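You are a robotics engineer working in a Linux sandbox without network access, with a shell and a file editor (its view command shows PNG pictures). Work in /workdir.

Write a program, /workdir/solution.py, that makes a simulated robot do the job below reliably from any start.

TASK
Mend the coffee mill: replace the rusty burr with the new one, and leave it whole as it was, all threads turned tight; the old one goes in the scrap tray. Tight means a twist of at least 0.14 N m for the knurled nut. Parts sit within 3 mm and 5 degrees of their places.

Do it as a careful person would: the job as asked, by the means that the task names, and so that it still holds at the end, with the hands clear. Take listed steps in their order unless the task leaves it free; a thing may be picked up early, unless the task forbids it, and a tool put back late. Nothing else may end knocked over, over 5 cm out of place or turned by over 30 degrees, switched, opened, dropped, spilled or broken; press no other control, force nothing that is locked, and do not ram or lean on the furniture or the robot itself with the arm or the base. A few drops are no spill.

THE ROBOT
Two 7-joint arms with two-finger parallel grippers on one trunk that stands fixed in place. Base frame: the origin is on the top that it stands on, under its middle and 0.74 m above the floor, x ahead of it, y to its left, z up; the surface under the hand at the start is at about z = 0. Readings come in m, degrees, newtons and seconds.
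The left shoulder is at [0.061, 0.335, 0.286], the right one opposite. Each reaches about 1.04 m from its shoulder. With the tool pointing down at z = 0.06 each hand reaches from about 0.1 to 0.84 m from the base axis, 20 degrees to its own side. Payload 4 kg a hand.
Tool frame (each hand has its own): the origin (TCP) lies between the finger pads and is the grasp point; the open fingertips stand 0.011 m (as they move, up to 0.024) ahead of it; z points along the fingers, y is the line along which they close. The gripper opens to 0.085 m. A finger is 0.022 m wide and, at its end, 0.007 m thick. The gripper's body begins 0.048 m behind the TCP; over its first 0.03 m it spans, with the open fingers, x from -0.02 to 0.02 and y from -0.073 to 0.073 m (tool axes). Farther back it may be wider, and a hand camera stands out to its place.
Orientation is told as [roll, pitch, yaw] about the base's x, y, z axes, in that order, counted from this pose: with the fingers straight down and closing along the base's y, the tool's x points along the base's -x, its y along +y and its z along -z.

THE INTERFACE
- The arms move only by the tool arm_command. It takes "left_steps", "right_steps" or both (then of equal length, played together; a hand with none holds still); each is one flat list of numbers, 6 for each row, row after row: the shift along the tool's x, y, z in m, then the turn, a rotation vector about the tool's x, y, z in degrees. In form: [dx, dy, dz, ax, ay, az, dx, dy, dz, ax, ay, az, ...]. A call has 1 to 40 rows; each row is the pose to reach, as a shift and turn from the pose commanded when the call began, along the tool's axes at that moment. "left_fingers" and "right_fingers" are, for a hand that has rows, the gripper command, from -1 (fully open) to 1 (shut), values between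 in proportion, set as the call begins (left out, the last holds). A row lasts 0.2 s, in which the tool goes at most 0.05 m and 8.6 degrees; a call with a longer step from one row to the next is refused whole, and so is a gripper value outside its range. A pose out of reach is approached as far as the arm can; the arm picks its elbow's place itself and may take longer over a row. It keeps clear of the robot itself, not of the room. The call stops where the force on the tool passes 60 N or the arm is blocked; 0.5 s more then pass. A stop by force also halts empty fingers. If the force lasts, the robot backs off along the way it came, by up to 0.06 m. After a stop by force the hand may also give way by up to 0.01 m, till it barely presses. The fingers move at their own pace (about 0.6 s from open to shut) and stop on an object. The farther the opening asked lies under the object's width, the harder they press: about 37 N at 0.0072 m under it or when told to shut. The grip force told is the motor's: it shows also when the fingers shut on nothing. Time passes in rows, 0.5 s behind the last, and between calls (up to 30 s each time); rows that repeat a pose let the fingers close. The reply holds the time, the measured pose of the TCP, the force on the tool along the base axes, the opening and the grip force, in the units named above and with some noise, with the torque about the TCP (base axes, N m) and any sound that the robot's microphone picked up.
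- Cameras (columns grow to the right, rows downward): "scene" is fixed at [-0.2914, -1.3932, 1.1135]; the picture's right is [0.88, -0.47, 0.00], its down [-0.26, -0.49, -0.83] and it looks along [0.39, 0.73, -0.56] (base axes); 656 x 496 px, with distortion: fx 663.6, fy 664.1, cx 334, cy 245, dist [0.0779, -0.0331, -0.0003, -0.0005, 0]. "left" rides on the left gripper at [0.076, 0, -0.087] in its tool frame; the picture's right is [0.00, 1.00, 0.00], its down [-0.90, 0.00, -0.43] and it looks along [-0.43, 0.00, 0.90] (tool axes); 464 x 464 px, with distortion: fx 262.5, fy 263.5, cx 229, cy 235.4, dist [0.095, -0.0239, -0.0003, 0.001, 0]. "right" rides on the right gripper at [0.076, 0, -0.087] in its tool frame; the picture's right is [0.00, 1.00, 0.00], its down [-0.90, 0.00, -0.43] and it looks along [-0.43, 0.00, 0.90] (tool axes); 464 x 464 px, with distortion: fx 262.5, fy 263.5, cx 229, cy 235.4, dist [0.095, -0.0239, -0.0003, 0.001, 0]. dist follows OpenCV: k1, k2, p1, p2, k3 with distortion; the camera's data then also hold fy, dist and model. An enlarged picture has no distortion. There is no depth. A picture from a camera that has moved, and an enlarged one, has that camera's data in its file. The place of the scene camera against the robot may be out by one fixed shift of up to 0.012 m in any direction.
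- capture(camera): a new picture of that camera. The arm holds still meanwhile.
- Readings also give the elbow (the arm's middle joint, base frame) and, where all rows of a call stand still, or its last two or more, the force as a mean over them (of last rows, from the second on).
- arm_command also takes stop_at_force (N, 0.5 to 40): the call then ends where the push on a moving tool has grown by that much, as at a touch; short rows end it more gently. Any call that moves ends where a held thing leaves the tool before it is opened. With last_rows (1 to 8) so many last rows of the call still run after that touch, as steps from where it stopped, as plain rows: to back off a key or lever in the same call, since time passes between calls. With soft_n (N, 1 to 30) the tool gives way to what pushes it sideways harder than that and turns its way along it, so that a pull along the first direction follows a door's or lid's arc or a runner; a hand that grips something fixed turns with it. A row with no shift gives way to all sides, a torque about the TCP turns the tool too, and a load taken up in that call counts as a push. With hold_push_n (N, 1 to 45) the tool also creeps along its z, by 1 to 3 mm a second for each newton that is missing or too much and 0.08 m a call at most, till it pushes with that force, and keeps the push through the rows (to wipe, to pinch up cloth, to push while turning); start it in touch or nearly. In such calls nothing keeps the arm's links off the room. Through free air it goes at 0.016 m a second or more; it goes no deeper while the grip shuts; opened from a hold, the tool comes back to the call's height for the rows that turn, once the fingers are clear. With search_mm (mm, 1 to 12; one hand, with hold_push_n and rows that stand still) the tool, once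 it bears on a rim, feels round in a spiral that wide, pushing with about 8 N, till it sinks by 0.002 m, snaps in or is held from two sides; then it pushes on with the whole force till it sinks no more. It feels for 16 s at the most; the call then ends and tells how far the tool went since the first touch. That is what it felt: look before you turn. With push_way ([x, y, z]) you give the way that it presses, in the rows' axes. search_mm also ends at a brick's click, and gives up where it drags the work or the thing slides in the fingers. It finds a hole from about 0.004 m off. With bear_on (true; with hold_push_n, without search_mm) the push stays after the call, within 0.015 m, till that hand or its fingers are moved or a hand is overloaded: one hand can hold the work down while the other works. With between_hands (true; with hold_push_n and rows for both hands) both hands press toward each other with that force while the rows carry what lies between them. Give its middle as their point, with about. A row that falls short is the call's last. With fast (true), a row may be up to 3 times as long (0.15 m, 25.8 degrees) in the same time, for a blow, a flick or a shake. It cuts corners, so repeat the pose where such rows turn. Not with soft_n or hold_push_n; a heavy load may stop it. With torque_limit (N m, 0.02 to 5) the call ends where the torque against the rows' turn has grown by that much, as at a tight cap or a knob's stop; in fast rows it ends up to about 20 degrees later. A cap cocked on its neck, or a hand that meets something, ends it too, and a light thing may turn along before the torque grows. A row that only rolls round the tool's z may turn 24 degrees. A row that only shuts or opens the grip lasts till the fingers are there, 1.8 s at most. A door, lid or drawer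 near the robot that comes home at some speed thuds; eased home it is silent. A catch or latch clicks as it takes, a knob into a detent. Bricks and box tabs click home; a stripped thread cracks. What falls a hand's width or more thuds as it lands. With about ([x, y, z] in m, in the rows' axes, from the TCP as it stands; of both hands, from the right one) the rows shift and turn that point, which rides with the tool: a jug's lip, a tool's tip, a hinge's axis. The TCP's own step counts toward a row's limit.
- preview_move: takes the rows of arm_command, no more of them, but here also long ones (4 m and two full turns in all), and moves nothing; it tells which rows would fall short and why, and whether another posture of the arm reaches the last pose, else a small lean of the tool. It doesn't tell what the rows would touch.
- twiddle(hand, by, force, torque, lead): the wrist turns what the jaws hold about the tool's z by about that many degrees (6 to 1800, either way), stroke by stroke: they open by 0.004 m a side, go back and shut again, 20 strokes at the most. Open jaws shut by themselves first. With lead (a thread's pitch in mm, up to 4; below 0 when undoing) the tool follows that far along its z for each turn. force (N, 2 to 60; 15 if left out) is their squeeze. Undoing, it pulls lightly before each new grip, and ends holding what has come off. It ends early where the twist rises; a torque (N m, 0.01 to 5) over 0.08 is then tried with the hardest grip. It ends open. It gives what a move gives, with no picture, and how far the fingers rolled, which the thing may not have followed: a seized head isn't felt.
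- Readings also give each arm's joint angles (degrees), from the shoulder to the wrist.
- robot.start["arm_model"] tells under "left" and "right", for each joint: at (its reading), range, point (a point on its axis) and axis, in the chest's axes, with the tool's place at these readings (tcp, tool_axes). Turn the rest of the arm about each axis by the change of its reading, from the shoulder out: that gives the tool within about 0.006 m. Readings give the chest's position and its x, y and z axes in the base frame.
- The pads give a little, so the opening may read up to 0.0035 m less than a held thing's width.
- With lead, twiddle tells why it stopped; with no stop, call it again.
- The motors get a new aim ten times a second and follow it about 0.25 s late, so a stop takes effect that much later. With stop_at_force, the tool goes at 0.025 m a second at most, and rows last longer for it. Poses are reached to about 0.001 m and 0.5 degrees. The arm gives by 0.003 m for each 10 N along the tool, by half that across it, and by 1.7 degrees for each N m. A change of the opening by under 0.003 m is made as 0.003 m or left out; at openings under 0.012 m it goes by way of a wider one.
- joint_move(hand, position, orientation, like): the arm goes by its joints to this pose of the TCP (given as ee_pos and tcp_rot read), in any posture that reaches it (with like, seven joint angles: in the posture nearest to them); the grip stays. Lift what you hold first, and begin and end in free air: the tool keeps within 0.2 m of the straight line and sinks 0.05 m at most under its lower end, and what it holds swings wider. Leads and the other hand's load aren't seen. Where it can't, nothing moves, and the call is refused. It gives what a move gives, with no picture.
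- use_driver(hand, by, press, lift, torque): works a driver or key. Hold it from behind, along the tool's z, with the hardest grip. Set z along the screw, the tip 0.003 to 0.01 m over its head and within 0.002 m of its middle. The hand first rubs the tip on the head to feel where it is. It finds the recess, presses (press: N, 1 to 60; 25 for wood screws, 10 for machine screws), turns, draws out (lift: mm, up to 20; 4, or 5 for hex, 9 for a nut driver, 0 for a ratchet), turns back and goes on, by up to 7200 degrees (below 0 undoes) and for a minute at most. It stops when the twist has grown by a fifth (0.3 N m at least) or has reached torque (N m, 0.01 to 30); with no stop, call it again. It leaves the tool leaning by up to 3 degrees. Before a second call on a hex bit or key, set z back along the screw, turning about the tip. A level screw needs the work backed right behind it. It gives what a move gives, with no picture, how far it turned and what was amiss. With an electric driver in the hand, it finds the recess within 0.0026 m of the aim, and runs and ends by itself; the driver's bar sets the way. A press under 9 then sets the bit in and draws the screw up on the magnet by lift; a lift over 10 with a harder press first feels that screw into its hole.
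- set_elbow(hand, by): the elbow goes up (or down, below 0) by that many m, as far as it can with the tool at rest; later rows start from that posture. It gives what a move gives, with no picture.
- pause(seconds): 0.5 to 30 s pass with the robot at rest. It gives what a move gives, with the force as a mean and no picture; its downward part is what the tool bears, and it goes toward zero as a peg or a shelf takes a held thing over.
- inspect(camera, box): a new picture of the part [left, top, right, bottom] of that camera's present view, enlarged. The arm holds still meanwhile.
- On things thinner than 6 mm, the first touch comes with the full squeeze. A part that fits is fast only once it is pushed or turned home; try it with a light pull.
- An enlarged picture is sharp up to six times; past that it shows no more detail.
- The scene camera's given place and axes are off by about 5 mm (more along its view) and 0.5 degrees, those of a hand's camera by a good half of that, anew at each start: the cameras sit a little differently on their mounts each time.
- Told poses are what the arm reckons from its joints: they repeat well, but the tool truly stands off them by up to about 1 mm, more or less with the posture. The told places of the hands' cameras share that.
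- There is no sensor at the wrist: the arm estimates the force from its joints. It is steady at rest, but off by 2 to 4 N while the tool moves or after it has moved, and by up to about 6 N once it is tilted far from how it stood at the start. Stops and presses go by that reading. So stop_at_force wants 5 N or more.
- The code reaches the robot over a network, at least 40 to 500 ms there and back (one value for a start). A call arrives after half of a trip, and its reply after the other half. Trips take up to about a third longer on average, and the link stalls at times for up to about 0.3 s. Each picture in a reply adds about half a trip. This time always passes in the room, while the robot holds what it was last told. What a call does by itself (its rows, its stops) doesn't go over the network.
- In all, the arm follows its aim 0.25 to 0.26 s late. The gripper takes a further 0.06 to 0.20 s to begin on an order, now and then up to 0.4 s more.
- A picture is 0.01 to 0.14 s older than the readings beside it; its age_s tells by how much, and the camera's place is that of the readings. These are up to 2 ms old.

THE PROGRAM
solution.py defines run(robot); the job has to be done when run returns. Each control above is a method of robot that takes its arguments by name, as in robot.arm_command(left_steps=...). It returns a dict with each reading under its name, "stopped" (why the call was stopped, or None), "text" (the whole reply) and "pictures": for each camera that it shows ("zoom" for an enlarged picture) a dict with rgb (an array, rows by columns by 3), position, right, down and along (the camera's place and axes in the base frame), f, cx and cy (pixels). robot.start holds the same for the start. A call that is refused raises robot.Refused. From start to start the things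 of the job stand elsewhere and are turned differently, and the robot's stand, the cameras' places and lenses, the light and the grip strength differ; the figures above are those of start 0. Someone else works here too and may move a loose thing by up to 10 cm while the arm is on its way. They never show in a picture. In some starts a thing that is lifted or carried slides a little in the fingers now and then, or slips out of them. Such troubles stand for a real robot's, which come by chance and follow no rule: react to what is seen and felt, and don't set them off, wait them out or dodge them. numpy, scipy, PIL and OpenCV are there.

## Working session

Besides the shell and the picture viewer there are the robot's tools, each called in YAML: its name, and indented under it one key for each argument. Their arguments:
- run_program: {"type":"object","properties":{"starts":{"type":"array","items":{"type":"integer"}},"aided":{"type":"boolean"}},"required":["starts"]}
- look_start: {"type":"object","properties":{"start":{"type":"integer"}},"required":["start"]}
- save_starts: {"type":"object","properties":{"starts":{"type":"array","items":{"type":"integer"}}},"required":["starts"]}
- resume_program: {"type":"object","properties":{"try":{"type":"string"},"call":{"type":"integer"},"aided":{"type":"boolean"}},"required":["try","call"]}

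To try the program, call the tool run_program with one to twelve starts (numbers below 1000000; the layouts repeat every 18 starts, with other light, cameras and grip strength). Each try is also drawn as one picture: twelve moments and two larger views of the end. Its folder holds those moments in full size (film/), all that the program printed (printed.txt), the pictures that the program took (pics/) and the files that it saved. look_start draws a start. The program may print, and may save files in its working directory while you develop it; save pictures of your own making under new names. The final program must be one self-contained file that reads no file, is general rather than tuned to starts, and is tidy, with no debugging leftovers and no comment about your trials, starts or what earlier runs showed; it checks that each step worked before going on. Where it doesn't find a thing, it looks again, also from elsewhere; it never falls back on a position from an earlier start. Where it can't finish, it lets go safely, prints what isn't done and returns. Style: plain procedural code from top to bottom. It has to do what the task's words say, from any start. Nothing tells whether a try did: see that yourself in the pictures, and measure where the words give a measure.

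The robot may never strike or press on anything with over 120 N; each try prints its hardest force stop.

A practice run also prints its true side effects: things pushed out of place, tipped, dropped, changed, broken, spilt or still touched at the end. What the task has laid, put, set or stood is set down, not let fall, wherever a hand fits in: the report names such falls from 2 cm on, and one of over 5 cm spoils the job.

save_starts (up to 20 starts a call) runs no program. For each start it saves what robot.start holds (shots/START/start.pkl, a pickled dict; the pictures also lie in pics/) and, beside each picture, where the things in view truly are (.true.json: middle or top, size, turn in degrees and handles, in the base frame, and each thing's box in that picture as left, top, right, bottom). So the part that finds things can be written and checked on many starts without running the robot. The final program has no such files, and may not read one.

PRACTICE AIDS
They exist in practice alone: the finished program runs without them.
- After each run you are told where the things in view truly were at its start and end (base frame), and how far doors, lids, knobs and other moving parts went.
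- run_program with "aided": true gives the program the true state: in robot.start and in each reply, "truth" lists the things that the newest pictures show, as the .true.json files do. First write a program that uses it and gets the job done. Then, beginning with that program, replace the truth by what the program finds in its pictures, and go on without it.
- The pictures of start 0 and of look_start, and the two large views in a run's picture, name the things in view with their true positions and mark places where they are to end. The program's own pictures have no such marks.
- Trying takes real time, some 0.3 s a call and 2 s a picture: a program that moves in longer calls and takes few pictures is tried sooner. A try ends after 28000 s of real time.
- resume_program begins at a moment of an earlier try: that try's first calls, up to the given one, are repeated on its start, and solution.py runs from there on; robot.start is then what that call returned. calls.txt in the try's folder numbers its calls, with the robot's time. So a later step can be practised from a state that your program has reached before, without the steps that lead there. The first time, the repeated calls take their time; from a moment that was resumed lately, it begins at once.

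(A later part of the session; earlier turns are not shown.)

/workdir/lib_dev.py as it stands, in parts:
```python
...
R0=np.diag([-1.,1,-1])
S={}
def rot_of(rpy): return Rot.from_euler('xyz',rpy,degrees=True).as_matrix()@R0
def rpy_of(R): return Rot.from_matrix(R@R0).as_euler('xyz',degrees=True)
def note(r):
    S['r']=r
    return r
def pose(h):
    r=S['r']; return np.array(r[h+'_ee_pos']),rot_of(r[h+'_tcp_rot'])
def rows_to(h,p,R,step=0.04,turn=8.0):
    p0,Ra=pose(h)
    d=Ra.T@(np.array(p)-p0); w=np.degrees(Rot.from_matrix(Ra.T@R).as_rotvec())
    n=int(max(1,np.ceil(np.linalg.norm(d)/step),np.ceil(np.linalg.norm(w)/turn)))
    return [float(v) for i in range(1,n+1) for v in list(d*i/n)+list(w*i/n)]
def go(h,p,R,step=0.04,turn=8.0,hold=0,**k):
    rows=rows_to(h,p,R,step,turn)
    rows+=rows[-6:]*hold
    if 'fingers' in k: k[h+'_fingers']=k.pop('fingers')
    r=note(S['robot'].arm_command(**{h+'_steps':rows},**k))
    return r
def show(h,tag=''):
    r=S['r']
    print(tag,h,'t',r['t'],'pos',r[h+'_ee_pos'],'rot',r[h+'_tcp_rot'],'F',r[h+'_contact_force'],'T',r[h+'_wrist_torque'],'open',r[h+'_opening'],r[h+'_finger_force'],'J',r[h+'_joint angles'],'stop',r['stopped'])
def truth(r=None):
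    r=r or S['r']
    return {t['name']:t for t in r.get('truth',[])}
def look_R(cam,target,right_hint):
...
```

```bash
cd /workdir; ls -R runs/002_start0; cat runs/002_start0/calls.txt | cut -c1-200; tail -c 600 runs/002_start0/printed.txt
```

```text
runs/002_start0:
calls.txt
film
film.png
pics
printed.txt
solution.py

runs/002_start0/film:
00_0s.png
01_0s.png
02_7s.png
03_7s.png
04_7s.png
05_7s.png
06_13s.png
07_13s.png
08_13s.png
09_13s.png
10_13s.png
11_13s.png

runs/002_start0/pics:
000_left.json
000_left.png
000_right.json
000_right.png
000_scene.json
000_scene.png
001_zoom.json
001_zoom.png
003_right.json
003_right.png
004_zoom.json
004_zoom.png
005_zoom.json
005_zoom.png
006_zoom.json
006_zoom.png
007_zoom.json
007_zoom.png
011_left.json
011_left.png
012_zoom.json
012_zoom.png
015_left.json
015_left.png
016_zoom.json
016_zoom.png
1 0.1 s inspect
2 1.6 s arm_command
3 1.8 s capture
4 2.0 s inspect
5 2.1 s inspect
6 2.4 s inspect
7 2.6 s inspect
8 4.1 s arm_command
9 6.7 s arm_command
10 6.8 s capture
11 7.0 s inspect
12 9.4 s arm_command
13 11.1 s arm_command
14 11.2 s capture
15 11.4 s inspect
16 13.3 s arm_command
os [0.2002, 0.1539, 0.2993] rot [-0.1, 0.0, 0.1] F [0.2, -0.3, -0.5] T [-0.05, -0.07, 0.1] open 0.0852 0.1 J [20.4, -11.1, -24.2, 116.6, -4.8, 73.5, 137.1] stop None
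 left t 11.1 pos [0.2007, 0.1549, 0.1293] rot [0.1, 0.0, -0.3] F [0.1, -0.7, 0.6] T [-0.02, 0.03, 0.09] open 0.0852 0.0 J [25.5, 9.3, -28.5, 138.9, 8.2, 33.2, 119.8] stop None
 left t 13.3 pos [0.2492, 0.2004, 0.3299] rot [-0.3, -0.2, -0.3] F [0.2, 1.3, -0.8] T [-0.32, 0.06, -0.07] open 0.0852 0.0 J [13.0, -11.3, -16.2, 111.5, -3.3, 79.0, 152.0] stop None
[0.306      0.08736945 0.244322  ] [  0.         -36.01770073 -90.        ]
```

```bash
cd /workdir; cat > mont.py <<'EOF'
import sys,cv2,numpy as np,glob,os
def mont(files,out,cols=3,size=500,rot=False):
    ims=[]
    for f in files:
        i=cv2.imread(f) if isinstance(f,str) else f
        if rot: i=np.ascontiguousarray(i[::-1,::-1])
        s=size/max(i.shape[:2]); i=cv2.resize(i,None,fx=s,fy=s,interpolation=cv2.INTER_CUBIC if s>1 else cv2.INTER_AREA)
        c=np.zeros((size,size,3),np.uint8); c[:min(size,i.shape[0]),:min(size,i.shape[1])]=i[:size,:size]
        if isinstance(f,str): cv2.putText(c,os.path.basename(f)[:-4],(3,14),0,0.45,(0,255,255),1)
        ims.append(c)
    while len(ims)%cols: ims.append(np.zeros_like(ims[0]))
    cv2.imwrite(out,np.vstack([np.hstack(ims[i:i+cols]) for i in range(0,len(ims),cols)]))
if __name__=='__main__':
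    a=sys.argv[1:]; rot=False
    if a[0]=='-r': rot=True; a=a[1:]
    mont(a[3:],a[0],int(a[1]),int(a[2]),rot)
EOF
P=runs/002_start0/pics; python3 mont.py -r my/m.png 2 600 $P/005_zoom.png $P/004_zoom.png $P/007_zoom.png $P/006_zoom.png; python3 mont.py my/m2.png 2 500 $P/011_left.png $P/012_zoom.png $P/015_left.png $P/016_zoom.png
```

```text
(no output)
```

View /workdir/my/m.png

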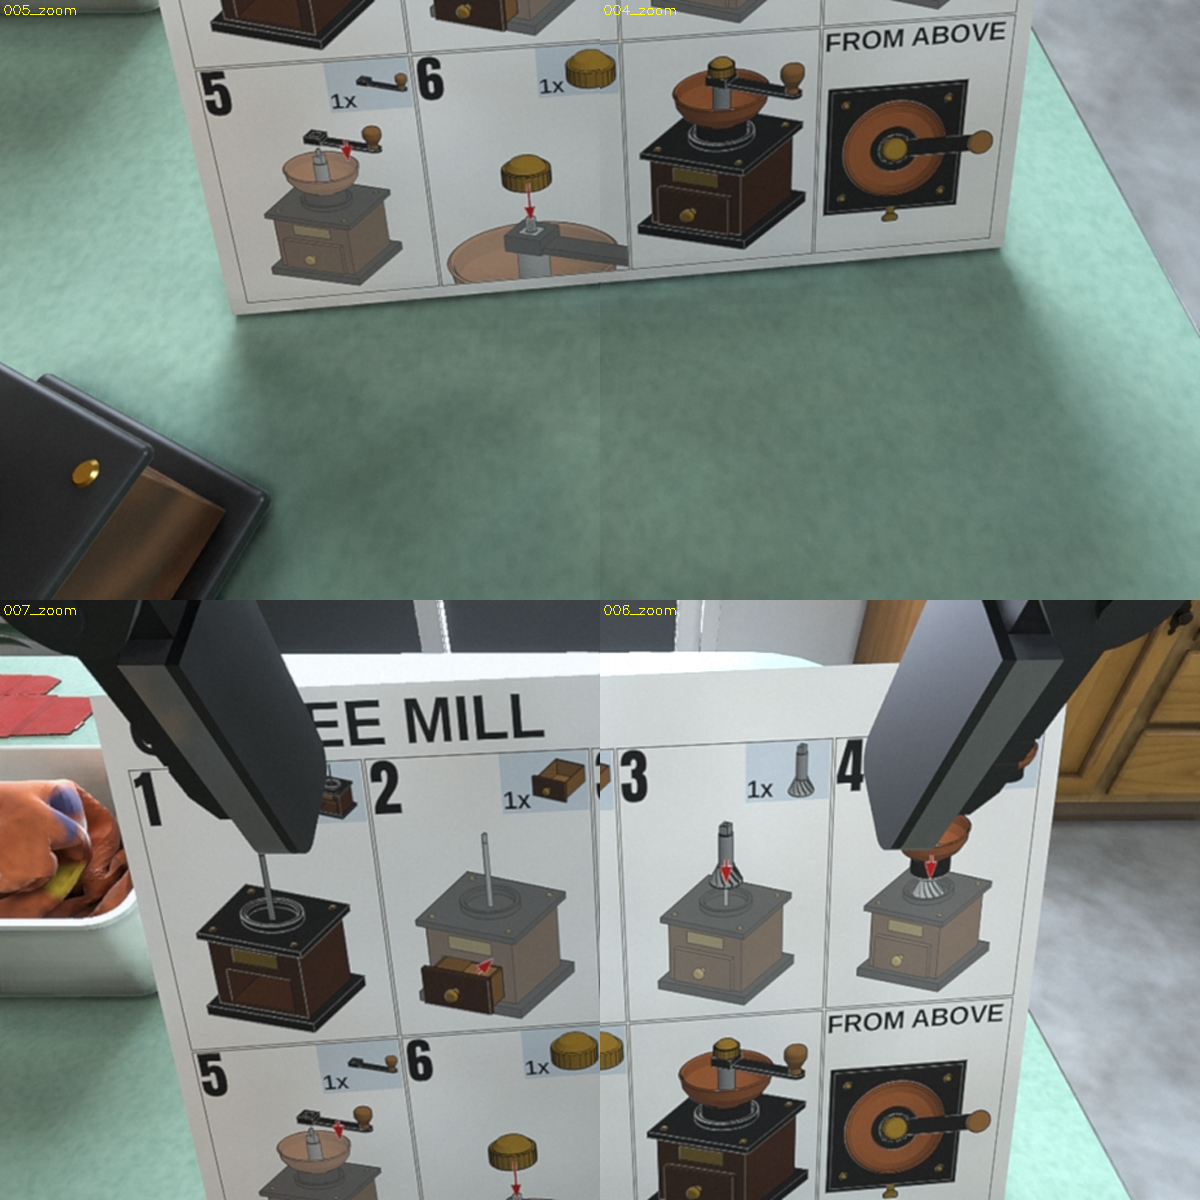

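View /workdir/my/m2.png

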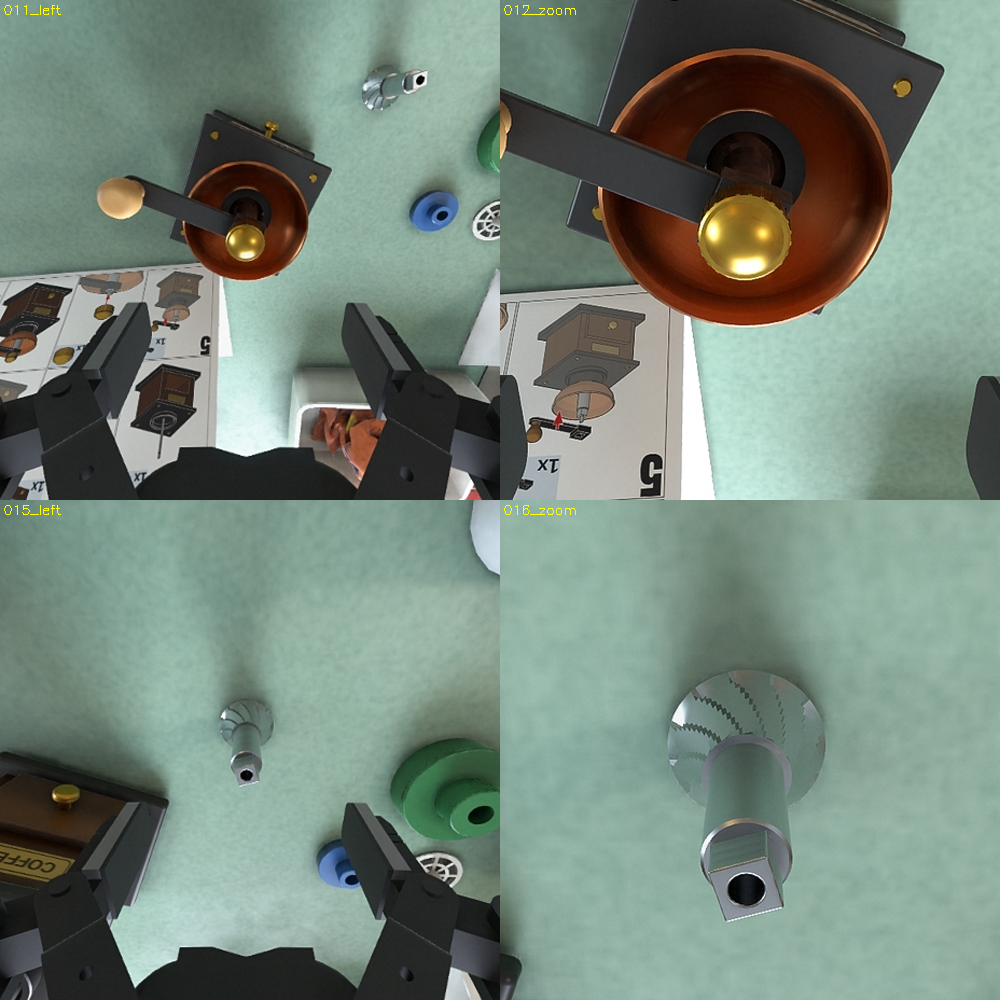

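```bash
cd /workdir; cat > body.py <<'EOF'
def Ry(yaw): return rot_of([0,0,yaw])
def run(robot):
    S['robot']=robot; note(robot.start)
    M=np.array([0.306,-0.002,0])
    go('right',[0.3,-0.3,0.45],R0)
    # side view, level
    p,R=look_R(np.array([0.306,0.17,0.21]),[0.306,-0.002,0.17],[1,0,0])
    go('left',[0.306,0.2,0.40],Ry(-90)); show('left')
    print(p,rpy_of(R))
    R=rot_of([0,-90,-90]); 
    p=np.array([0.306,0.13,0.26])
    go('left',[0.306,0.13,0.40],R); show('left')
    go('left',p,R,hold=2); show('left')
    r=robot.capture(camera='left')
    print(r['pictures']['left']['position'])
    robot.inspect(camera='left',box=[130,250,330,450])
    robot.inspect(camera='left',box=[190,280,270,360])
    go('left',[0.306,0.13,0.40],R); show('left')
    go('left',[0.306,-0.002,0.35],Ry(-112)); show('left')
    r=go('left',[0.306,-0.002,0.25],Ry(-112),hold=2); show('left'); print(r['text'])
    robot.capture(camera='left')
    robot.inspect(camera='left',box=[150,180,310,340])
    r=go('left',[0.306,-0.002,0.217],Ry(-112),hold=2,fingers=0); show('left')
    robot.capture(camera='left')
    r=note(robot.twiddle(hand='left',by=-360,force=20,lead=-1)); print(r['text']); print(r.get('truth'))
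    r=robot.capture(camera='left'); print(r['truth'])
EOF
cat lib_dev.py body.py > solution.py
```

```text
(no output)
```

run_program:
  starts: [0]
  aided: true

```text
start 0: the program ran to its end; ended at 57 s after 16 calls; force stops 0; side effects: none; picture: runs/003_start0/film.png
truly, at the start (base frame, m): coffee mill middle [0.306, -0.002, 0.103], turned -112.0 degrees; grounds drawer middle [0.289, 0.004, 0.044], turned -112.0 degrees; new burr middle [0.2, 0.155, 0.041], turned -74.0 degrees; copper hopper middle [0.306, -0.002, 0.144], turned -112.0 degrees; mill crank middle [0.29, -0.043, 0.201], turned -112.0 degrees; knurled nut middle [0.306, -0.002, 0.205], turned -112.0 degrees; rusty burr middle [0.306, -0.002, 0.154], turned -112.0 degrees; leaflet middle [0.537, -0.244, 0.133], turned -85.0 degrees; stoneware weight middle [0.345, 0.253, 0.013], turned -90.0 degrees; screw lid middle [0.255, 0.325, 0.022], turned -90.0 degrees
truly, at the end (base frame, m): coffee mill middle [0.306, -0.002, 0.103], turned -112.0 degrees; grounds drawer middle [0.289, 0.004, 0.044], turned -112.0 degrees; new burr middle [0.2, 0.155, 0.041], turned -74.0 degrees; copper hopper middle [0.306, -0.002, 0.144], turned -112.0 degrees; mill crank middle [0.296, -0.046, 0.199], turned -103.0 degrees; knurled nut middle [0.306, -0.002, 0.206], turned -112.0 degrees; rusty burr middle [0.306, -0.003, 0.154], turned -103.0 degrees; stoneware weight middle [0.345, 0.253, 0.013], turned -90.0 degrees; leaflet middle [0.537, -0.244, 0.133], turned -85.0 degrees; press grid middle [0.36, 0.34, 0.016], turned -90.0 degrees
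 0.082], 'yaw': -74.0, 'tilt': 0, 'foot_top_z': [0.0, 0.082]}, {'name': 'copper hopper', 'centre': [0.306, -0.002, 0.144], 'size': [0.101, 0.098, 0.062], 'yaw': -112.0, 'tilt': 0, 'foot_top_z': [0.113, 0.176]}, {'name': 'mill crank', 'centre': [0.296, -0.046, 0.199], 'size': [0.11, 0.025, 0.038], 'yaw': -103.0, 'tilt': 4, 'foot_top_z': [0.176, 0.223]}, {'name': 'knurled nut', 'centre': [0.306, -0.002, 0.206], 'size': [0.028, 0.028, 0.018], 'yaw': -112.0, 'tilt': 0, 'foot_top_z': [0.197, 0.215]}, {'name': 'rusty burr', 'centre': [0.306, -0.003, 0.154], 'size': [0.044, 0.044, 0.082], 'yaw': -103.0, 'tilt': 0, 'foot_top_z': [0.113, 0.195]}, {'name': 'stoneware weight', 'centre': [0.345, 0.253, 0.013], 'size': [0.056, 0.056, 0.025], 'yaw': -90.0, 'tilt': 0, 'foot_top_z': [0.0, 0.025]}, {'name': 'leaflet', 'centre': [0.537, -0.244, 0.133], 'size': [0.42, 0.193, 0.265], 'yaw': -85.0, 'tilt': 0, 'foot_top_z': [0.0, 0.265]}, {'name': 'screw lid', 'centre': [0.255, 0.325, 0.022], 'size': [0.086, 0.086, 0.044], 'yaw': -90.0, 'tilt': 0, 'foot_top_z': [0.0, 0.044]}]
[{'name': 'coffee mill', 'centre': [0.306, -0.002, 0.103], 'size': [0.136, 0.136, 0.206], 'yaw': -112.0, 'tilt': 0, 'foot_top_z': [0.0, 0.206]}, {'name': 'new burr', 'centre': [0.2, 0.155, 0.041], 'size': [0.044, 0.044, 0.082], 'yaw': -74.0, 'tilt': 0, 'foot_top_z': [0.0, 0.082]}, {'name': 'copper hopper', 'centre': [0.306, -0.002, 0.144], 'size': [0.101, 0.098, 0.062], 'yaw': -112.0, 'tilt': 0, 'foot_top_z': [0.113, 0.176]}, {'name': 'mill crank', 'centre': [0.296, -0.046, 0.199], 'size': [0.11, 0.025, 0.038], 'yaw': -103.0, 'tilt': 4, 'foot_top_z': [0.176, 0.223]}, {'name': 'knurled nut', 'centre': [0.306, -0.002, 0.206], 'size': [0.028, 0.028, 0.018], 'yaw': -112.0, 'tilt': 0, 'foot_top_z': [0.197, 0.215]}, {'name': 'rusty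 burr', 'centre': [0.306, -0.003, 0.154], 'size': [0.044, 0.044, 0.082], 'yaw': -103.0, 'tilt': 0, 'foot_top_z': [0.113, 0.195]}, {'name': 'stoneware weight', 'centre': [0.345, 0.253, 0.013], 'size': [0.056, 0.056, 0.025], 'yaw': -90.0, 'tilt': 0, 'foot_top_z': [0.0, 0.025]}, {'name': 'leaflet', 'centre': [0.537, -0.244, 0.133], 'size': [0.42, 0.193, 0.265], 'yaw': -85.0, 'tilt': 0, 'foot_top_z': [0.0, 0.265]}, {'name': 'screw lid', 'centre': [0.255, 0.325, 0.022], 'size': [0.086, 0.086, 0.044], 'yaw': -90.0, 'tilt': 0, 'foot_top_z': [0.0, 0.044]}, {'name': 'press grid', 'centre': [0.36, 0.34, 0.016], 'size': [0.058, 0.058, 0.031], 'yaw': -90.0, 'tilt': 0, 'foot_top_z': [0.0, 0.031]}]
```

```bash
cd /workdir; cut -c1-300 runs/003_start0/printed.txt; P=runs/003_start0/pics; ls $P; python3 mont.py my/m.png 3 500 $(ls $P/*.png | grep -v 000_)
```

```text
 left t 7.3 pos [0.3058, 0.2001, 0.3996] rot [-0.2, 0.0, -90.1] F [-0.9, -0.7, 0.9] T [0.06, -0.19, 0.02] open 0.0852 0.1 J [-25.6, 48.7, -129.1, 92.9, 40.3, 116.0, 175.3] stop None
[0.306      0.05460165 0.21531241] [  0.         -51.49650621 -90.        ]
 left t 11.2 pos [0.3053, 0.1335, 0.4123] rot [7.1, -84.4, -96.8] F [-1.2, -1.0, -1.8] T [-0.01, -0.39, -0.07] open 0.0852 0.1 J [-40.3, 104.8, -155.6, 132.3, 64.3, 62.7, 169.7] stop stopped in row 12 (left hand): the arm was blocked (upper arm on something outside); the commanded pose is now the me
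 left t 13.1 pos [0.3016, 0.131, 0.3954] rot [18.2, -83.6, -108.0] F [-1.9, 0.4, 0.2] T [0.23, -0.31, 0.05] open 0.0852 0.2 J [-44.6, 105.0, -149.7, 134.0, 63.2, 58.0, 174.4] stop stopped in row 2 (left hand): the arm was blocked (upper arm on something outside); the commanded pose is now the measur
[0.3036 0.2245 0.3286]
 left t 14.7 pos [0.3036, 0.1303, 0.4011] rot [33.7, -86.9, -123.1] F [-0.1, 0.0, -1.1] T [-0.06, -0.34, -0.24] open 0.0852 0.1 J [-44.4, 107.5, -149.5, 135.0, 65.0, 55.7, 174.3] stop stopped in row 1 (left hand): the arm was blocked (upper arm on something outside); the commanded pose is now the me
 left t 17.9 pos [0.304, 0.0071, 0.3534] rot [1.5, -6.6, -111.0] F [0.1, -0.5, 0.6] T [0.02, -0.08, -0.02] open 0.0852 0.0 J [11.3, 63.0, -126.7, 86.8, 61.8, 117.4, 175.4] stop None
 left t 19.5 pos [0.3062, -0.0014, 0.2501] rot [-0.1, 0.1, -111.8] F [0.5, 1.6, 0.8] T [-0.31, -0.06, 0.12] open 0.0852 0.0 J [12.8, 68.4, -113.9, 95.0, 64.6, 110.1, 174.7] stop None
t: 19.5
left_ee_pos: [0.3062, -0.0014, 0.2501]
left_tcp_rot: [-0.1, 0.1, -111.8]
left_contact_force: [0.5, 1.6, 0.8]
left_mean force: [0.51, 1.24, 0.39]
left_wrist_torque: [-0.31, -0.06, 0.12]
left_opening: 0.0852
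left_finger_force: 0.0
left_joint angles: [12.8, 68.4, -113.9, 95.0, 64.6, 110.1, 174.7]
left_elbow: [0.442, 0.2578, 0.4461]
right_ee_pos: [0.2999, -0.2999, 0.4503]
right_tcp_rot: [0.0, 0.0, 0.0]
right_contact_force: [0.6, -0.2, -1.8]
right_mean force: [0.59, -0.15, -1.81]
right_wrist_torque: [0.16, 0.09, -0.01]
right_opening: 0.0852
right_finger_force: 0.1
right_joint angles: [-3.5, -9.1, -8.0, 88.2, -1.3, 100.8, 175.4]
right_elbow: [-0.007, -0.3311, 0.7007]
left joints allow a turn about the tool's z of: [0.0, -360.0]
chest position: [0.0, 0.0002, 0.2856]
chest axes: [[1.0, 0.0, 0.0], [0.0, 1.0, 0.0], [0.0, 0.0, 1.0]]
hardest press of base, trunk or arm so far: 55 N
stops so far: 3
 left t 21.6 pos [0.3062, -0.0021, 0.2169] rot [0.4, 0.1, -112.2] F [-0.1, -0.6, 1.6] T [0.06, -0.03, 0.1] open 0.0424 0.1 J [12.3, 70.9, -111.6, 99.1, 67.1, 107.2, 173.7] stop None
t: 56.8
left_ee_pos: [0.3063, -0.0024, 0.2191]
left_tcp_rot: [-0.1, -0.3, 67.2]
left_contact_force: [0.5, 0.7, 0.4]
left_mean force: [0.53, 0.74, 0.34]
left_wrist_torque: [-0.24, 0.08, 0.03]
left_opening: 0.042
left_finger_force: 0.1
left_joint angles: [13.0, 32.8, -62.4, 98.5, 31.4, 68.4, 28.9]
left_elbow: [0.28, 0.288, 0.642]
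right_ee_pos: [0.2999, -0.2999, 0.4503]
right_tcp_rot: [0.0, 0.0, 0.0]
right_contact_force: [0.4, -0.1, -1.9]
right_mean force: [0.42, -0.16, -1.85]
right_wrist_torque: [0.15, 0.08, -0.02]
right_opening: 0.0852
right_finger_force: 0.1
right_joint angles: [-3.5, -9.1, -7.9, 88.2, -1.3, 100.8, 175.4]
right_elbow: [-0.007, -0.3311, 0.7007]
chest position: [0.0, 0.0002, 0.2856]
chest axes: [[1.0, 0.0, 0.0], [0.0, 1.0, 0.0], [0.0, 0.0, 1.0]]
hardest press of base, trunk or arm so far: 55 N
stops so far: 3
fingers rolled: -360.0
strokes: 4
[{'name': 'coffee mill', 'centre': [0.306, -0.002, 0.103], 'size': [0.136, 0.136, 0.206], 'yaw': -112.0, 'tilt': 0, 'foot_top_z': [0.0, 0.206]}, {'name': 'new burr', 'centre': [0.2, 0.155, 0.041], 'size': [0.044, 0.044, 0.082], 'yaw': -74.0, 'tilt': 0, 'foot_top_z': [0.0, 0.082]}, {'name': 'copper h
[{'name': 'coffee mill', 'centre': [0.306, -0.002, 0.103], 'size': [0.136, 0.136, 0.206], 'yaw': -112.0, 'tilt': 0, 'foot_top_z': [0.0, 0.206]}, {'name': 'new burr', 'centre': [0.2, 0.155, 0.041], 'size': [0.044, 0.044, 0.082], 'yaw': -74.0, 'tilt': 0, 'foot_top_z': [0.0, 0.082]}, {'name': 'copper h
000_left.json
000_left.png
000_right.json
000_right.png
000_scene.json
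000_scene.png
007_left.json
007_left.png
008_zoom.json
008_zoom.png
009_zoom.json
009_zoom.png
014_left.json
014_left.png
015_zoom.json
015_zoom.png
017_left.json
017_left.png
020_left.json
020_left.png
```

View /workdir/my/m.png

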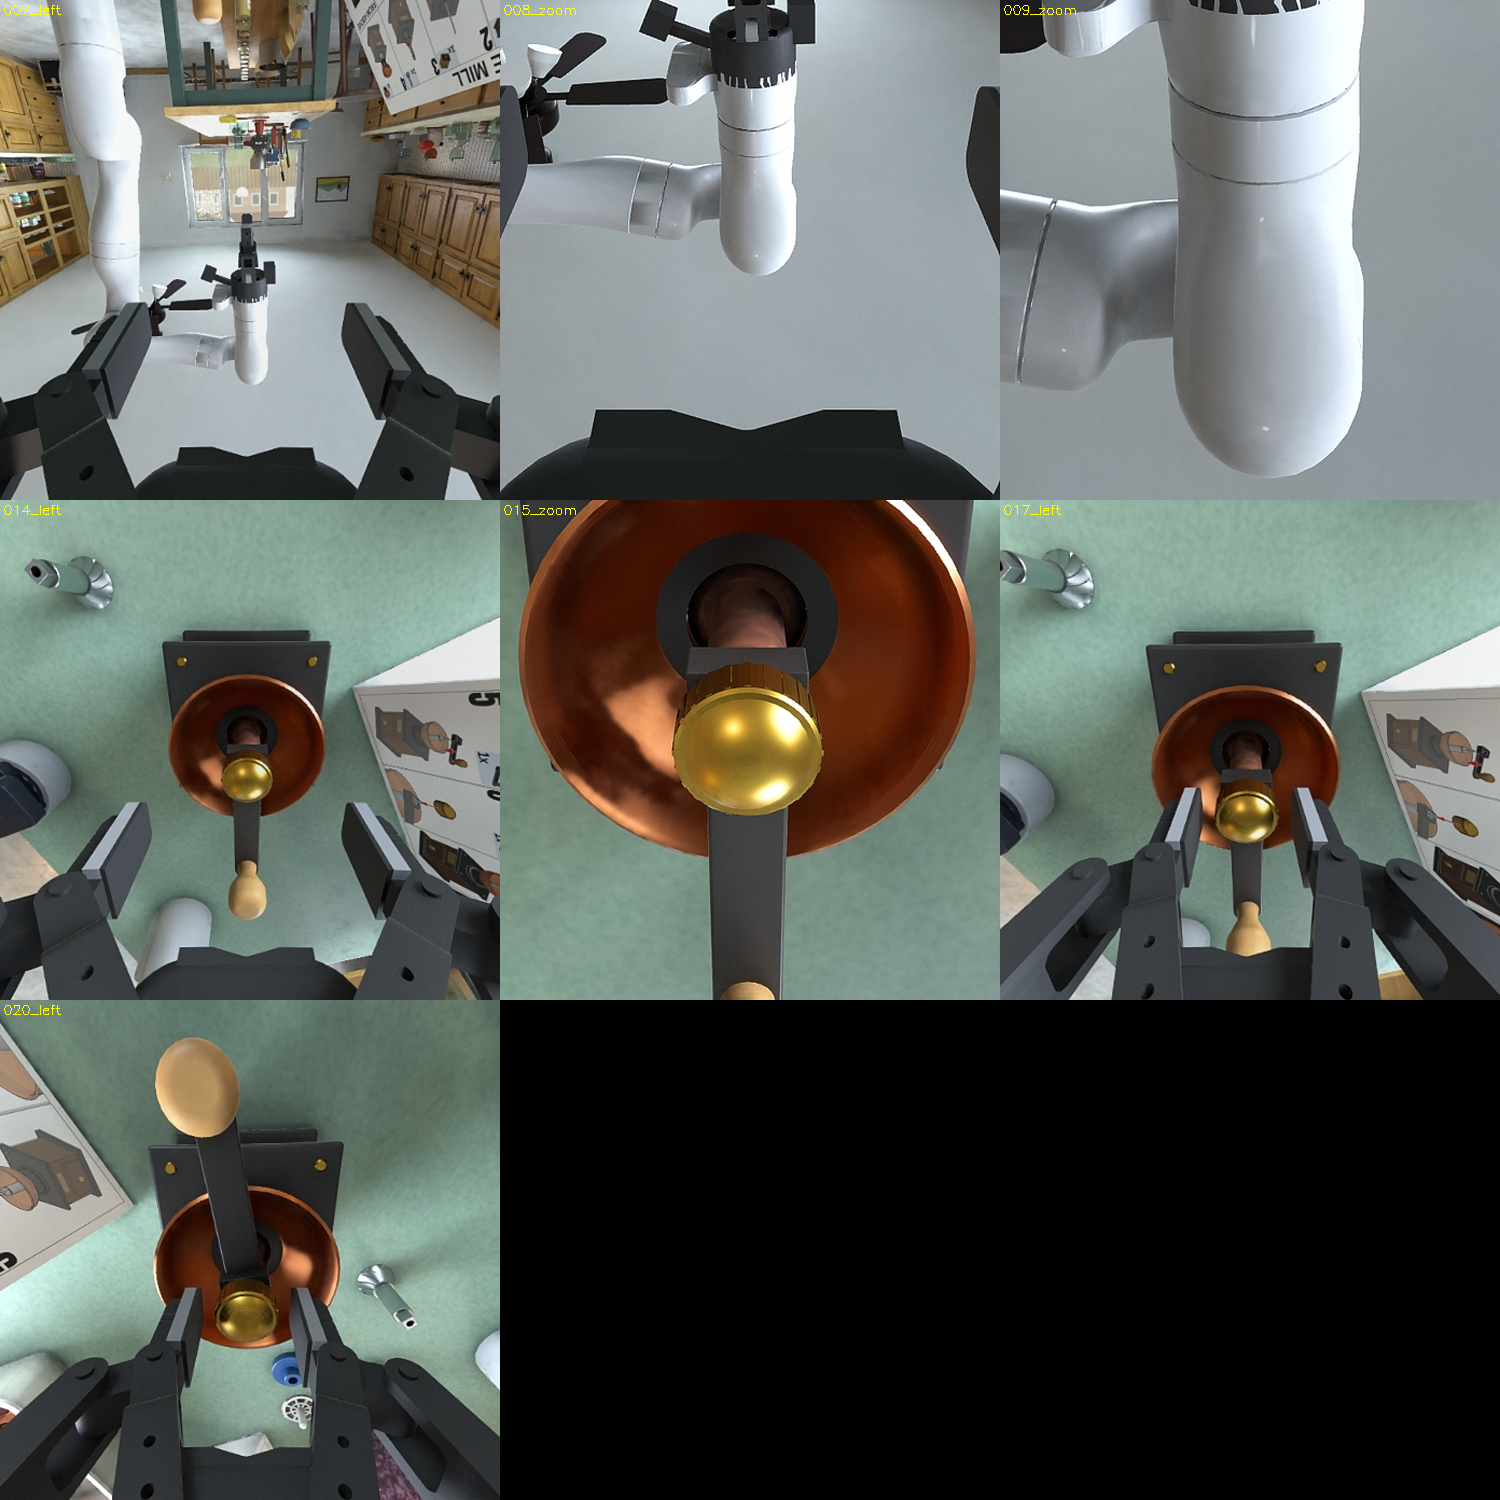

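```bash
cd /workdir; cat > body.py <<'EOF'
def Ry(yaw): return rot_of([0,0,yaw])
def zoom_at(cam,P,half):
    c=S['robot'].capture(camera=cam)['pictures'][cam]
    d=np.array(P)-c['position']; z=d@c['along']
    u=c['cx']+c['f']*(d@c['right'])/z; v=c['cy']+c['f']*(d@c['down'])/z
    return S['robot'].inspect(camera=cam,box=[int(u-half),int(v-half),int(u+half),int(v+half)])
def run(robot):
    S['robot']=robot; note(robot.start)
    T=truth()
    M=np.array(T['coffee mill']['centre'])
    zoom_at('scene',[M[0],M[1],0.17],55)
    zoom_at('scene',[M[0],M[1],0.11],90)
    zoom_at('scene',T['new burr']['centre'],40)
    p,R=look_R(np.array([0.45,0.65,0.19]),[M[0],M[1],0.11],[0.7,0.7,0])
    print(p,rpy_of(R))
    R=rot_of([0,-45,0])
    p=np.array([M[0]-0.11,M[1]+0.04,0.40])
    print(robot.preview_move(left_steps=rows_to('left',p,R))['text'])
EOF
cat lib_dev.py body.py > solution.py
```

```text
(no output)
```

run_program:
  starts: [5]
  aided: true

```text
start 5: the program ran to its end; ended at 3 s after 7 calls; force stops 0; side effects: none; picture: runs/004_start5/film.png
truly, at the start (base frame, m): coffee mill middle [0.626, 0.467, 0.103], turned 153.0 degrees; grounds drawer middle [0.634, 0.483, 0.044], turned 153.0 degrees; new burr middle [0.791, 0.491, 0.041], turned 40.0 degrees; copper hopper middle [0.626, 0.467, 0.144], turned 153.0 degrees; mill crank middle [0.587, 0.487, 0.201], turned 153.0 degrees; knurled nut middle [0.626, 0.467, 0.205], turned 153.0 degrees; rusty burr middle [0.626, 0.467, 0.154], turned 153.0 degrees; handmill scrap top [0.233, 0.064, 0.004], turned -145.0 degrees; leaflet middle [0.363, 0.237, 0.133], turned 140.0 degrees; orange t-shirt middle [0.512, -0.168, 0.036], its own corners (two of the hem, then the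 upper outer ends) [[0.459, -0.227, 0.005], [0.505, -0.171, 0.005], [0.616, -0.203, 0.005], [0.419, -0.153, 0.005]], the middle of its top edge [0.588, -0.125, 0.009], 20% lying open; enamel basin middle [0.516, -0.177, 0.04], turned -45.0 degrees
truly, at the end (base frame, m): coffee mill middle [0.626, 0.467, 0.103], turned 153.0 degrees; grounds drawer middle [0.634, 0.483, 0.044], turned 153.0 degrees; new burr middle [0.791, 0.491, 0.041], turned 40.0 degrees; copper hopper middle [0.626, 0.467, 0.144], turned 153.0 degrees; mill crank middle [0.587, 0.487, 0.201], turned 153.0 degrees; knurled nut middle [0.626, 0.467, 0.205], turned 153.0 degrees; rusty burr middle [0.626, 0.467, 0.154], turned 153.0 degrees; handmill scrap top [0.233, 0.064, 0.004], turned -145.0 degrees; leaflet middle [0.363, 0.237, 0.133], turned 140.0 degrees; orange t-shirt middle [0.512, -0.168, 0.036], its own corners (two of the hem, then the upper outer ends) [[0.459, -0.227, 0.005], [0.505, -0.171, 0.005], [0.616, -0.203, 0.005], [0.419, -0.153, 0.005]], the middle of its top edge [0.588, -0.125, 0.009], 20% lying open; enamel basin middle [0.516, -0.177, 0.04], turned -45.0 degrees
[0.53017171 0.56690434 0.18644909] [ -0.47039294 -47.09828668 -45.67157333]
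every row is in reach
```

```bash
cd /workdir; P=runs/004_start5/pics; python3 mont.py my/m.png 3 600 $(ls $P/*zoom.png)
```

```text
(no output)
```

View /workdir/my/m.png

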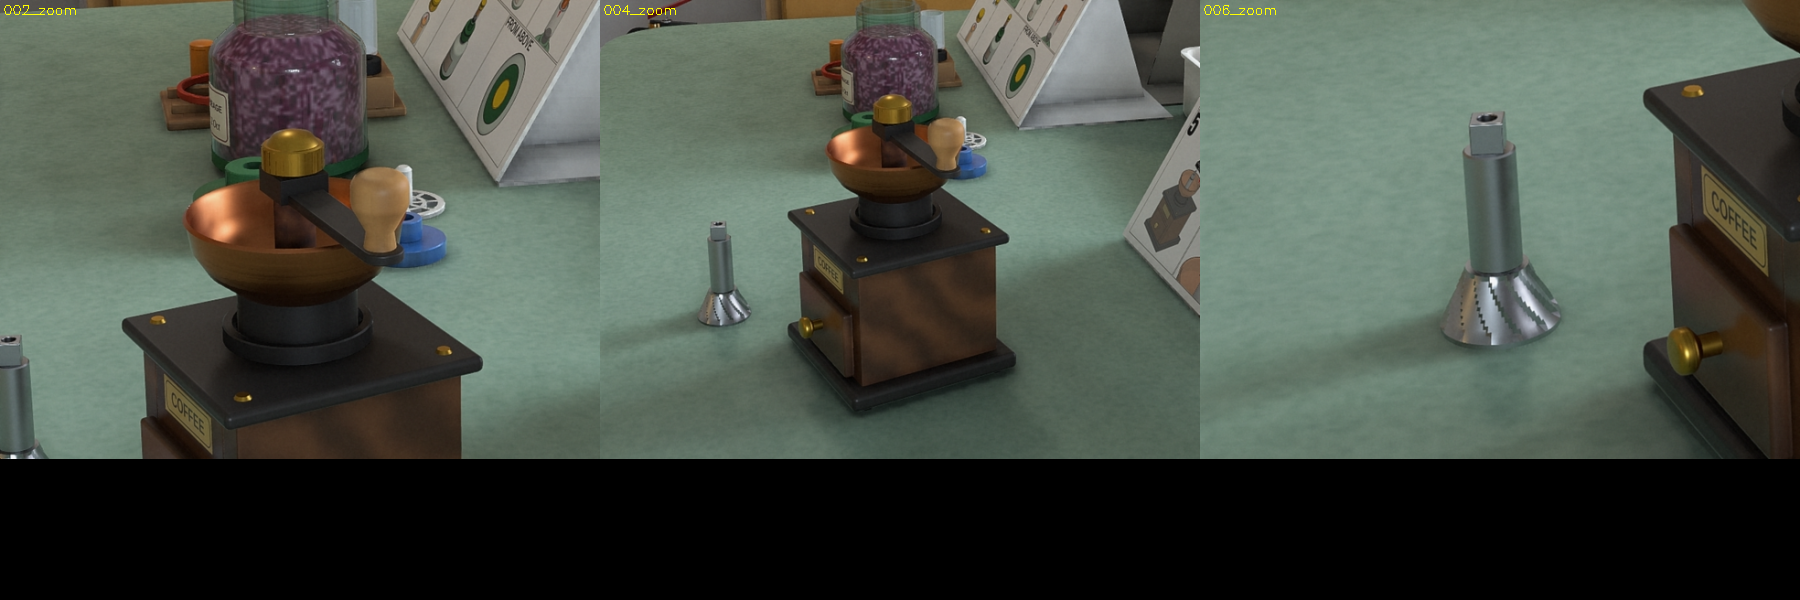

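```bash
cd /workdir; cat >> lib_dev.py <<'EOF'
def Ry(yaw): return rot_of([0,0,yaw])
def zoom_at(cam,P,half,c=None):
    c=c or S['robot'].capture(camera=cam)['pictures'][cam]
    d=np.array(P)-c['position']; z=d@c['along']
    x=(d@c['right'])/z; y=(d@c['down'])/z; r2=x*x+y*y; k=1+c['dist'][0]*r2+c['dist'][1]*r2*r2
    u=c['cx']+c['f']*x*k; v=c['cy']+c['fy']*y*k
    H,W=c['rgb'].shape[:2]
    u=np.clip(u,half,W-half); v=np.clip(v,half,H-half)
    return S['robot'].inspect(camera=cam,box=[int(u-half),int(v-half),int(u+half),int(v+half)])
def tshow(names=('coffee mill','knurled nut','mill crank','copper hopper','rusty burr','new burr'),r=None):
    T=truth(r)
    print('   TRUTH',' | '.join(f"{n.split()[-1] if n!='new burr' else 'new'} {T[n]['centre']} y{T[n]['yaw']} t{T[n]['tilt']} {T[n]['foot_top_z']}" for n in names if n in T))
def extra(r):
    print('   ',{k:v for k,v in r.items() if not (k.startswith('left_') or k.startswith('right_') or k.startswith('chest') or k in ('text','pictures','truth','t'))})
def turn_to(h,p,y0,y1):
    n=int(abs(y1-y0)//120)+1; p0=pose(h)[0]
    for i in range(1,n+1): go(h,p0+(np.array(p)-p0)*i/n,Ry(y0+(y1-y0)*i/n))
EOF
cat > body.py <<'EOF'
def run(robot):
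    S['robot']=robot; note(robot.start)
    T=truth(); h='left'
    M=np.array(T['coffee mill']['centre']); M[2]=0
    go(h,[0.4,0.65,0.42],Ry(60))
    turn_to(h,[0.55,0.6,0.42],60,300); show(h)
    R=rot_of([0,-48,300])
    u=np.array([np.cos(np.radians(300)),np.sin(np.radians(300)),0])
    p=M-0.085*u
    go(h,p+[0,0,0.40],R); show(h)
    go(h,p+[0,0,0.17],R,hold=2); show(h)
    c=robot.capture(camera=h)['pictures'][h]; print(c['position'])
    zoom_at(h,M+[0,0,0.165],90,c)
    zoom_at(h,M+[0,0,0.195],40,c)
    go(h,p+[0,0,0.35],R); show(h)
    go(h,M+[0,0,0.35],Ry(300)); show(h)
    turn_to(h,M+[0,0,0.30],300,180); show(h)
    go(h,M+[0,0,0.26],Ry(180),hold=2,fingers=0.1); show(h)
    go(h,M+[0,0,0.2225],Ry(180),hold=2); show(h)
    for i in range(8):
        r=note(robot.twiddle(hand=h,by=-720,force=15,lead=-1)); show(h); extra(r); tshow()
        if r['left_opening']<0.032: break
    robot.capture(camera=h)
    go(h,pose(h)[0]+[0,0,0.03],pose(h)[1]); show(h)
    r=robot.capture(camera=h); tshow(r=r)
EOF
cat lib_dev.py body.py > solution.py
```

```text
(no output)
```

run_program:
  starts: [5]
  aided: true

```text
start 5: the program ran to its end; ended at 340 s after 23 calls; force stops 0; side effects: none; picture: runs/005_start5/film.png
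truly, at the start (base frame, m): coffee mill middle [0.626, 0.467, 0.103], turned 153.0 degrees; grounds drawer middle [0.634, 0.483, 0.044], turned 153.0 degrees; new burr middle [0.791, 0.491, 0.041], turned 40.0 degrees; copper hopper middle [0.626, 0.467, 0.144], turned 153.0 degrees; mill crank middle [0.587, 0.487, 0.201], turned 153.0 degrees; knurled nut middle [0.626, 0.467, 0.205], turned 153.0 degrees; rusty burr middle [0.626, 0.467, 0.154], turned 153.0 degrees; handmill scrap top [0.233, 0.064, 0.004], turned -145.0 degrees; leaflet middle [0.363, 0.237, 0.133], turned 140.0 degrees; orange t-shirt middle [0.512, -0.168, 0.036], its own corners (two of the hem, then the upper outer ends) [[0.459, -0.227, 0.005], [0.505, -0.171, 0.005], [0.616, -0.203, 0.005], [0.419, -0.153, 0.005]], the middle of its top edge [0.588, -0.125, 0.009], 20% lying open; enamel basin middle [0.516, -0.177, 0.04], turned -45.0 degrees
truly, at the end (base frame, m): coffee mill middle [0.626, 0.467, 0.103], turned 153.0 degrees; grounds drawer middle [0.634, 0.483, 0.044], turned 153.0 degrees; new burr middle [0.791, 0.491, 0.041], turned 40.0 degrees; copper hopper middle [0.626, 0.467, 0.144], turned 153.0 degrees; mill crank middle [0.584, 0.482, 0.199], turned 161.0 degrees; knurled nut middle [0.626, 0.467, 0.211], turned 157.0 degrees; rusty burr middle [0.625, 0.467, 0.154], turned 161.0 degrees; handmill scrap top [0.233, 0.064, 0.004], turned -145.0 degrees; leaflet middle [0.363, 0.237, 0.133], turned 140.0 degrees; orange t-shirt middle [0.512, -0.168, 0.036], its own corners (two of the hem, then the upper outer ends) [[0.459, -0.227, 0.005], [0.505, -0.171, 0.005], [0.616, -0.203, 0.005], [0.419, -0.153, 0.005]], the middle of its top edge [0.588, -0.125, 0.009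], 20% lying open; enamel basin middle [0.516, -0.177, 0.04], turned -45.0 degrees
0.467, 0.144] y153.0 t0 [0.113, 0.176] | burr [0.625, 0.467, 0.154] y161.0 t0 [0.113, 0.195] | new [0.791, 0.491, 0.041] y40.0 t0 [0.0, 0.082]
 left t 232.6 pos [0.6263, 0.4662, 0.2318] rot [-0.4, 0.3, -1.2] F [1.1, 0.9, 0.7] T [-0.16, 0.24, -0.04] open 0.0411 0.1 J [4.0, 44.2, 39.7, 61.3, -26.9, 83.2, -148.4] stop None
    {'stopped': None, 'fingers rolled': -720.0, 'strokes': 5}
   TRUTH mill [0.626, 0.467, 0.103] y153.0 t0 [0.0, 0.206] | nut [0.626, 0.467, 0.211] y163.0 t0 [0.202, 0.22] | crank [0.584, 0.482, 0.199] y161.0 t4 [0.176, 0.223] | hopper [0.626, 0.467, 0.144] y153.0 t0 [0.113, 0.176] | burr [0.625, 0.467, 0.154] y161.0 t0 [0.113, 0.195] | new [0.791, 0.491, 0.041] y40.0 t0 [0.0, 0.082]
 left t 299.3 pos [0.6255, 0.4663, 0.2338] rot [0.2, -0.8, -108.8] F [0.3, 0.5, -1.4] T [-0.13, 0.01, -0.18] open 0.0408 0.1 J [-6.9, 40.9, 15.3, 61.0, -10.9, 79.6, -50.6] stop it turns too hard, or the strokes slip, at about 0.54 N m
    {'stopped': 'it turns too hard, or the strokes slip, at about 0.54 N m', 'fingers rolled': -280.0, 'strokes': 7}
   TRUTH mill [0.626, 0.467, 0.103] y153.0 t0 [0.0, 0.206] | nut [0.626, 0.467, 0.211] y163.0 t0 [0.202, 0.22] | crank [0.584, 0.481, 0.199] y161.0 t4 [0.176, 0.223] | hopper [0.626, 0.467, 0.144] y153.0 t0 [0.113, 0.176] | burr [0.625, 0.467, 0.154] y161.0 t0 [0.113, 0.195] | new [0.791, 0.491, 0.041] y40.0 t0 [0.0, 0.082]
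 left t 338.3 pos [0.6262, 0.4668, 0.2429] rot [0.9, -0.1, 169.0] F [-0.9, 2.4, -0.5] T [-0.37, -0.07, -0.02] open 0.0 30.2 J [-15.7, 40.9, -3.4, 58.7, 1.4, 80.9, 23.9] stop the grip shut on nothing
    {'stopped': 'the grip shut on nothing', 'fingers rolled': -159.0, 'strokes': 4}
   TRUTH mill [0.626, 0.467, 0.103] y153.0 t0 [0.0, 0.206] | nut [0.626, 0.467, 0.211] y157.0 t0 [0.202, 0.22] | crank [0.584, 0.482, 0.199] y161.0 t4 [0.176, 0.223] | hopper [0.626, 0.467, 0.144] y153.0 t0 [0.113, 0.176] | burr [0.625, 0.467, 0.154] y161.0 t0 [0.113, 0.195] | new [0.791, 0.491, 0.041] y40.0 t0 [0.0, 0.082]
 left t 339.7 pos [0.6259, 0.4668, 0.2724] rot [0.9, 0.0, 169.0] F [-0.5, 1.0, -2.0] T [-0.15, -0.03, 0.03] open 0.0 30.5 J [-15.6, 40.2, -3.3, 54.5, 1.3, 85.7, 24.0] stop None
   TRUTH mill [0.626, 0.467, 0.103] y153.0 t0 [0.0, 0.206] | nut [0.626, 0.467, 0.211] y157.0 t0 [0.202, 0.22] | crank [0.584, 0.482, 0.199] y161.0 t4 [0.176, 0.223] | hopper [0.626, 0.467, 0.144] y153.0 t0 [0.113, 0.176] | burr [0.625, 0.467, 0.154] y161.0 t0 [0.113, 0.195] | new [0.791, 0.491, 0.041] y40.0 t0 [0.0, 0.082]
```

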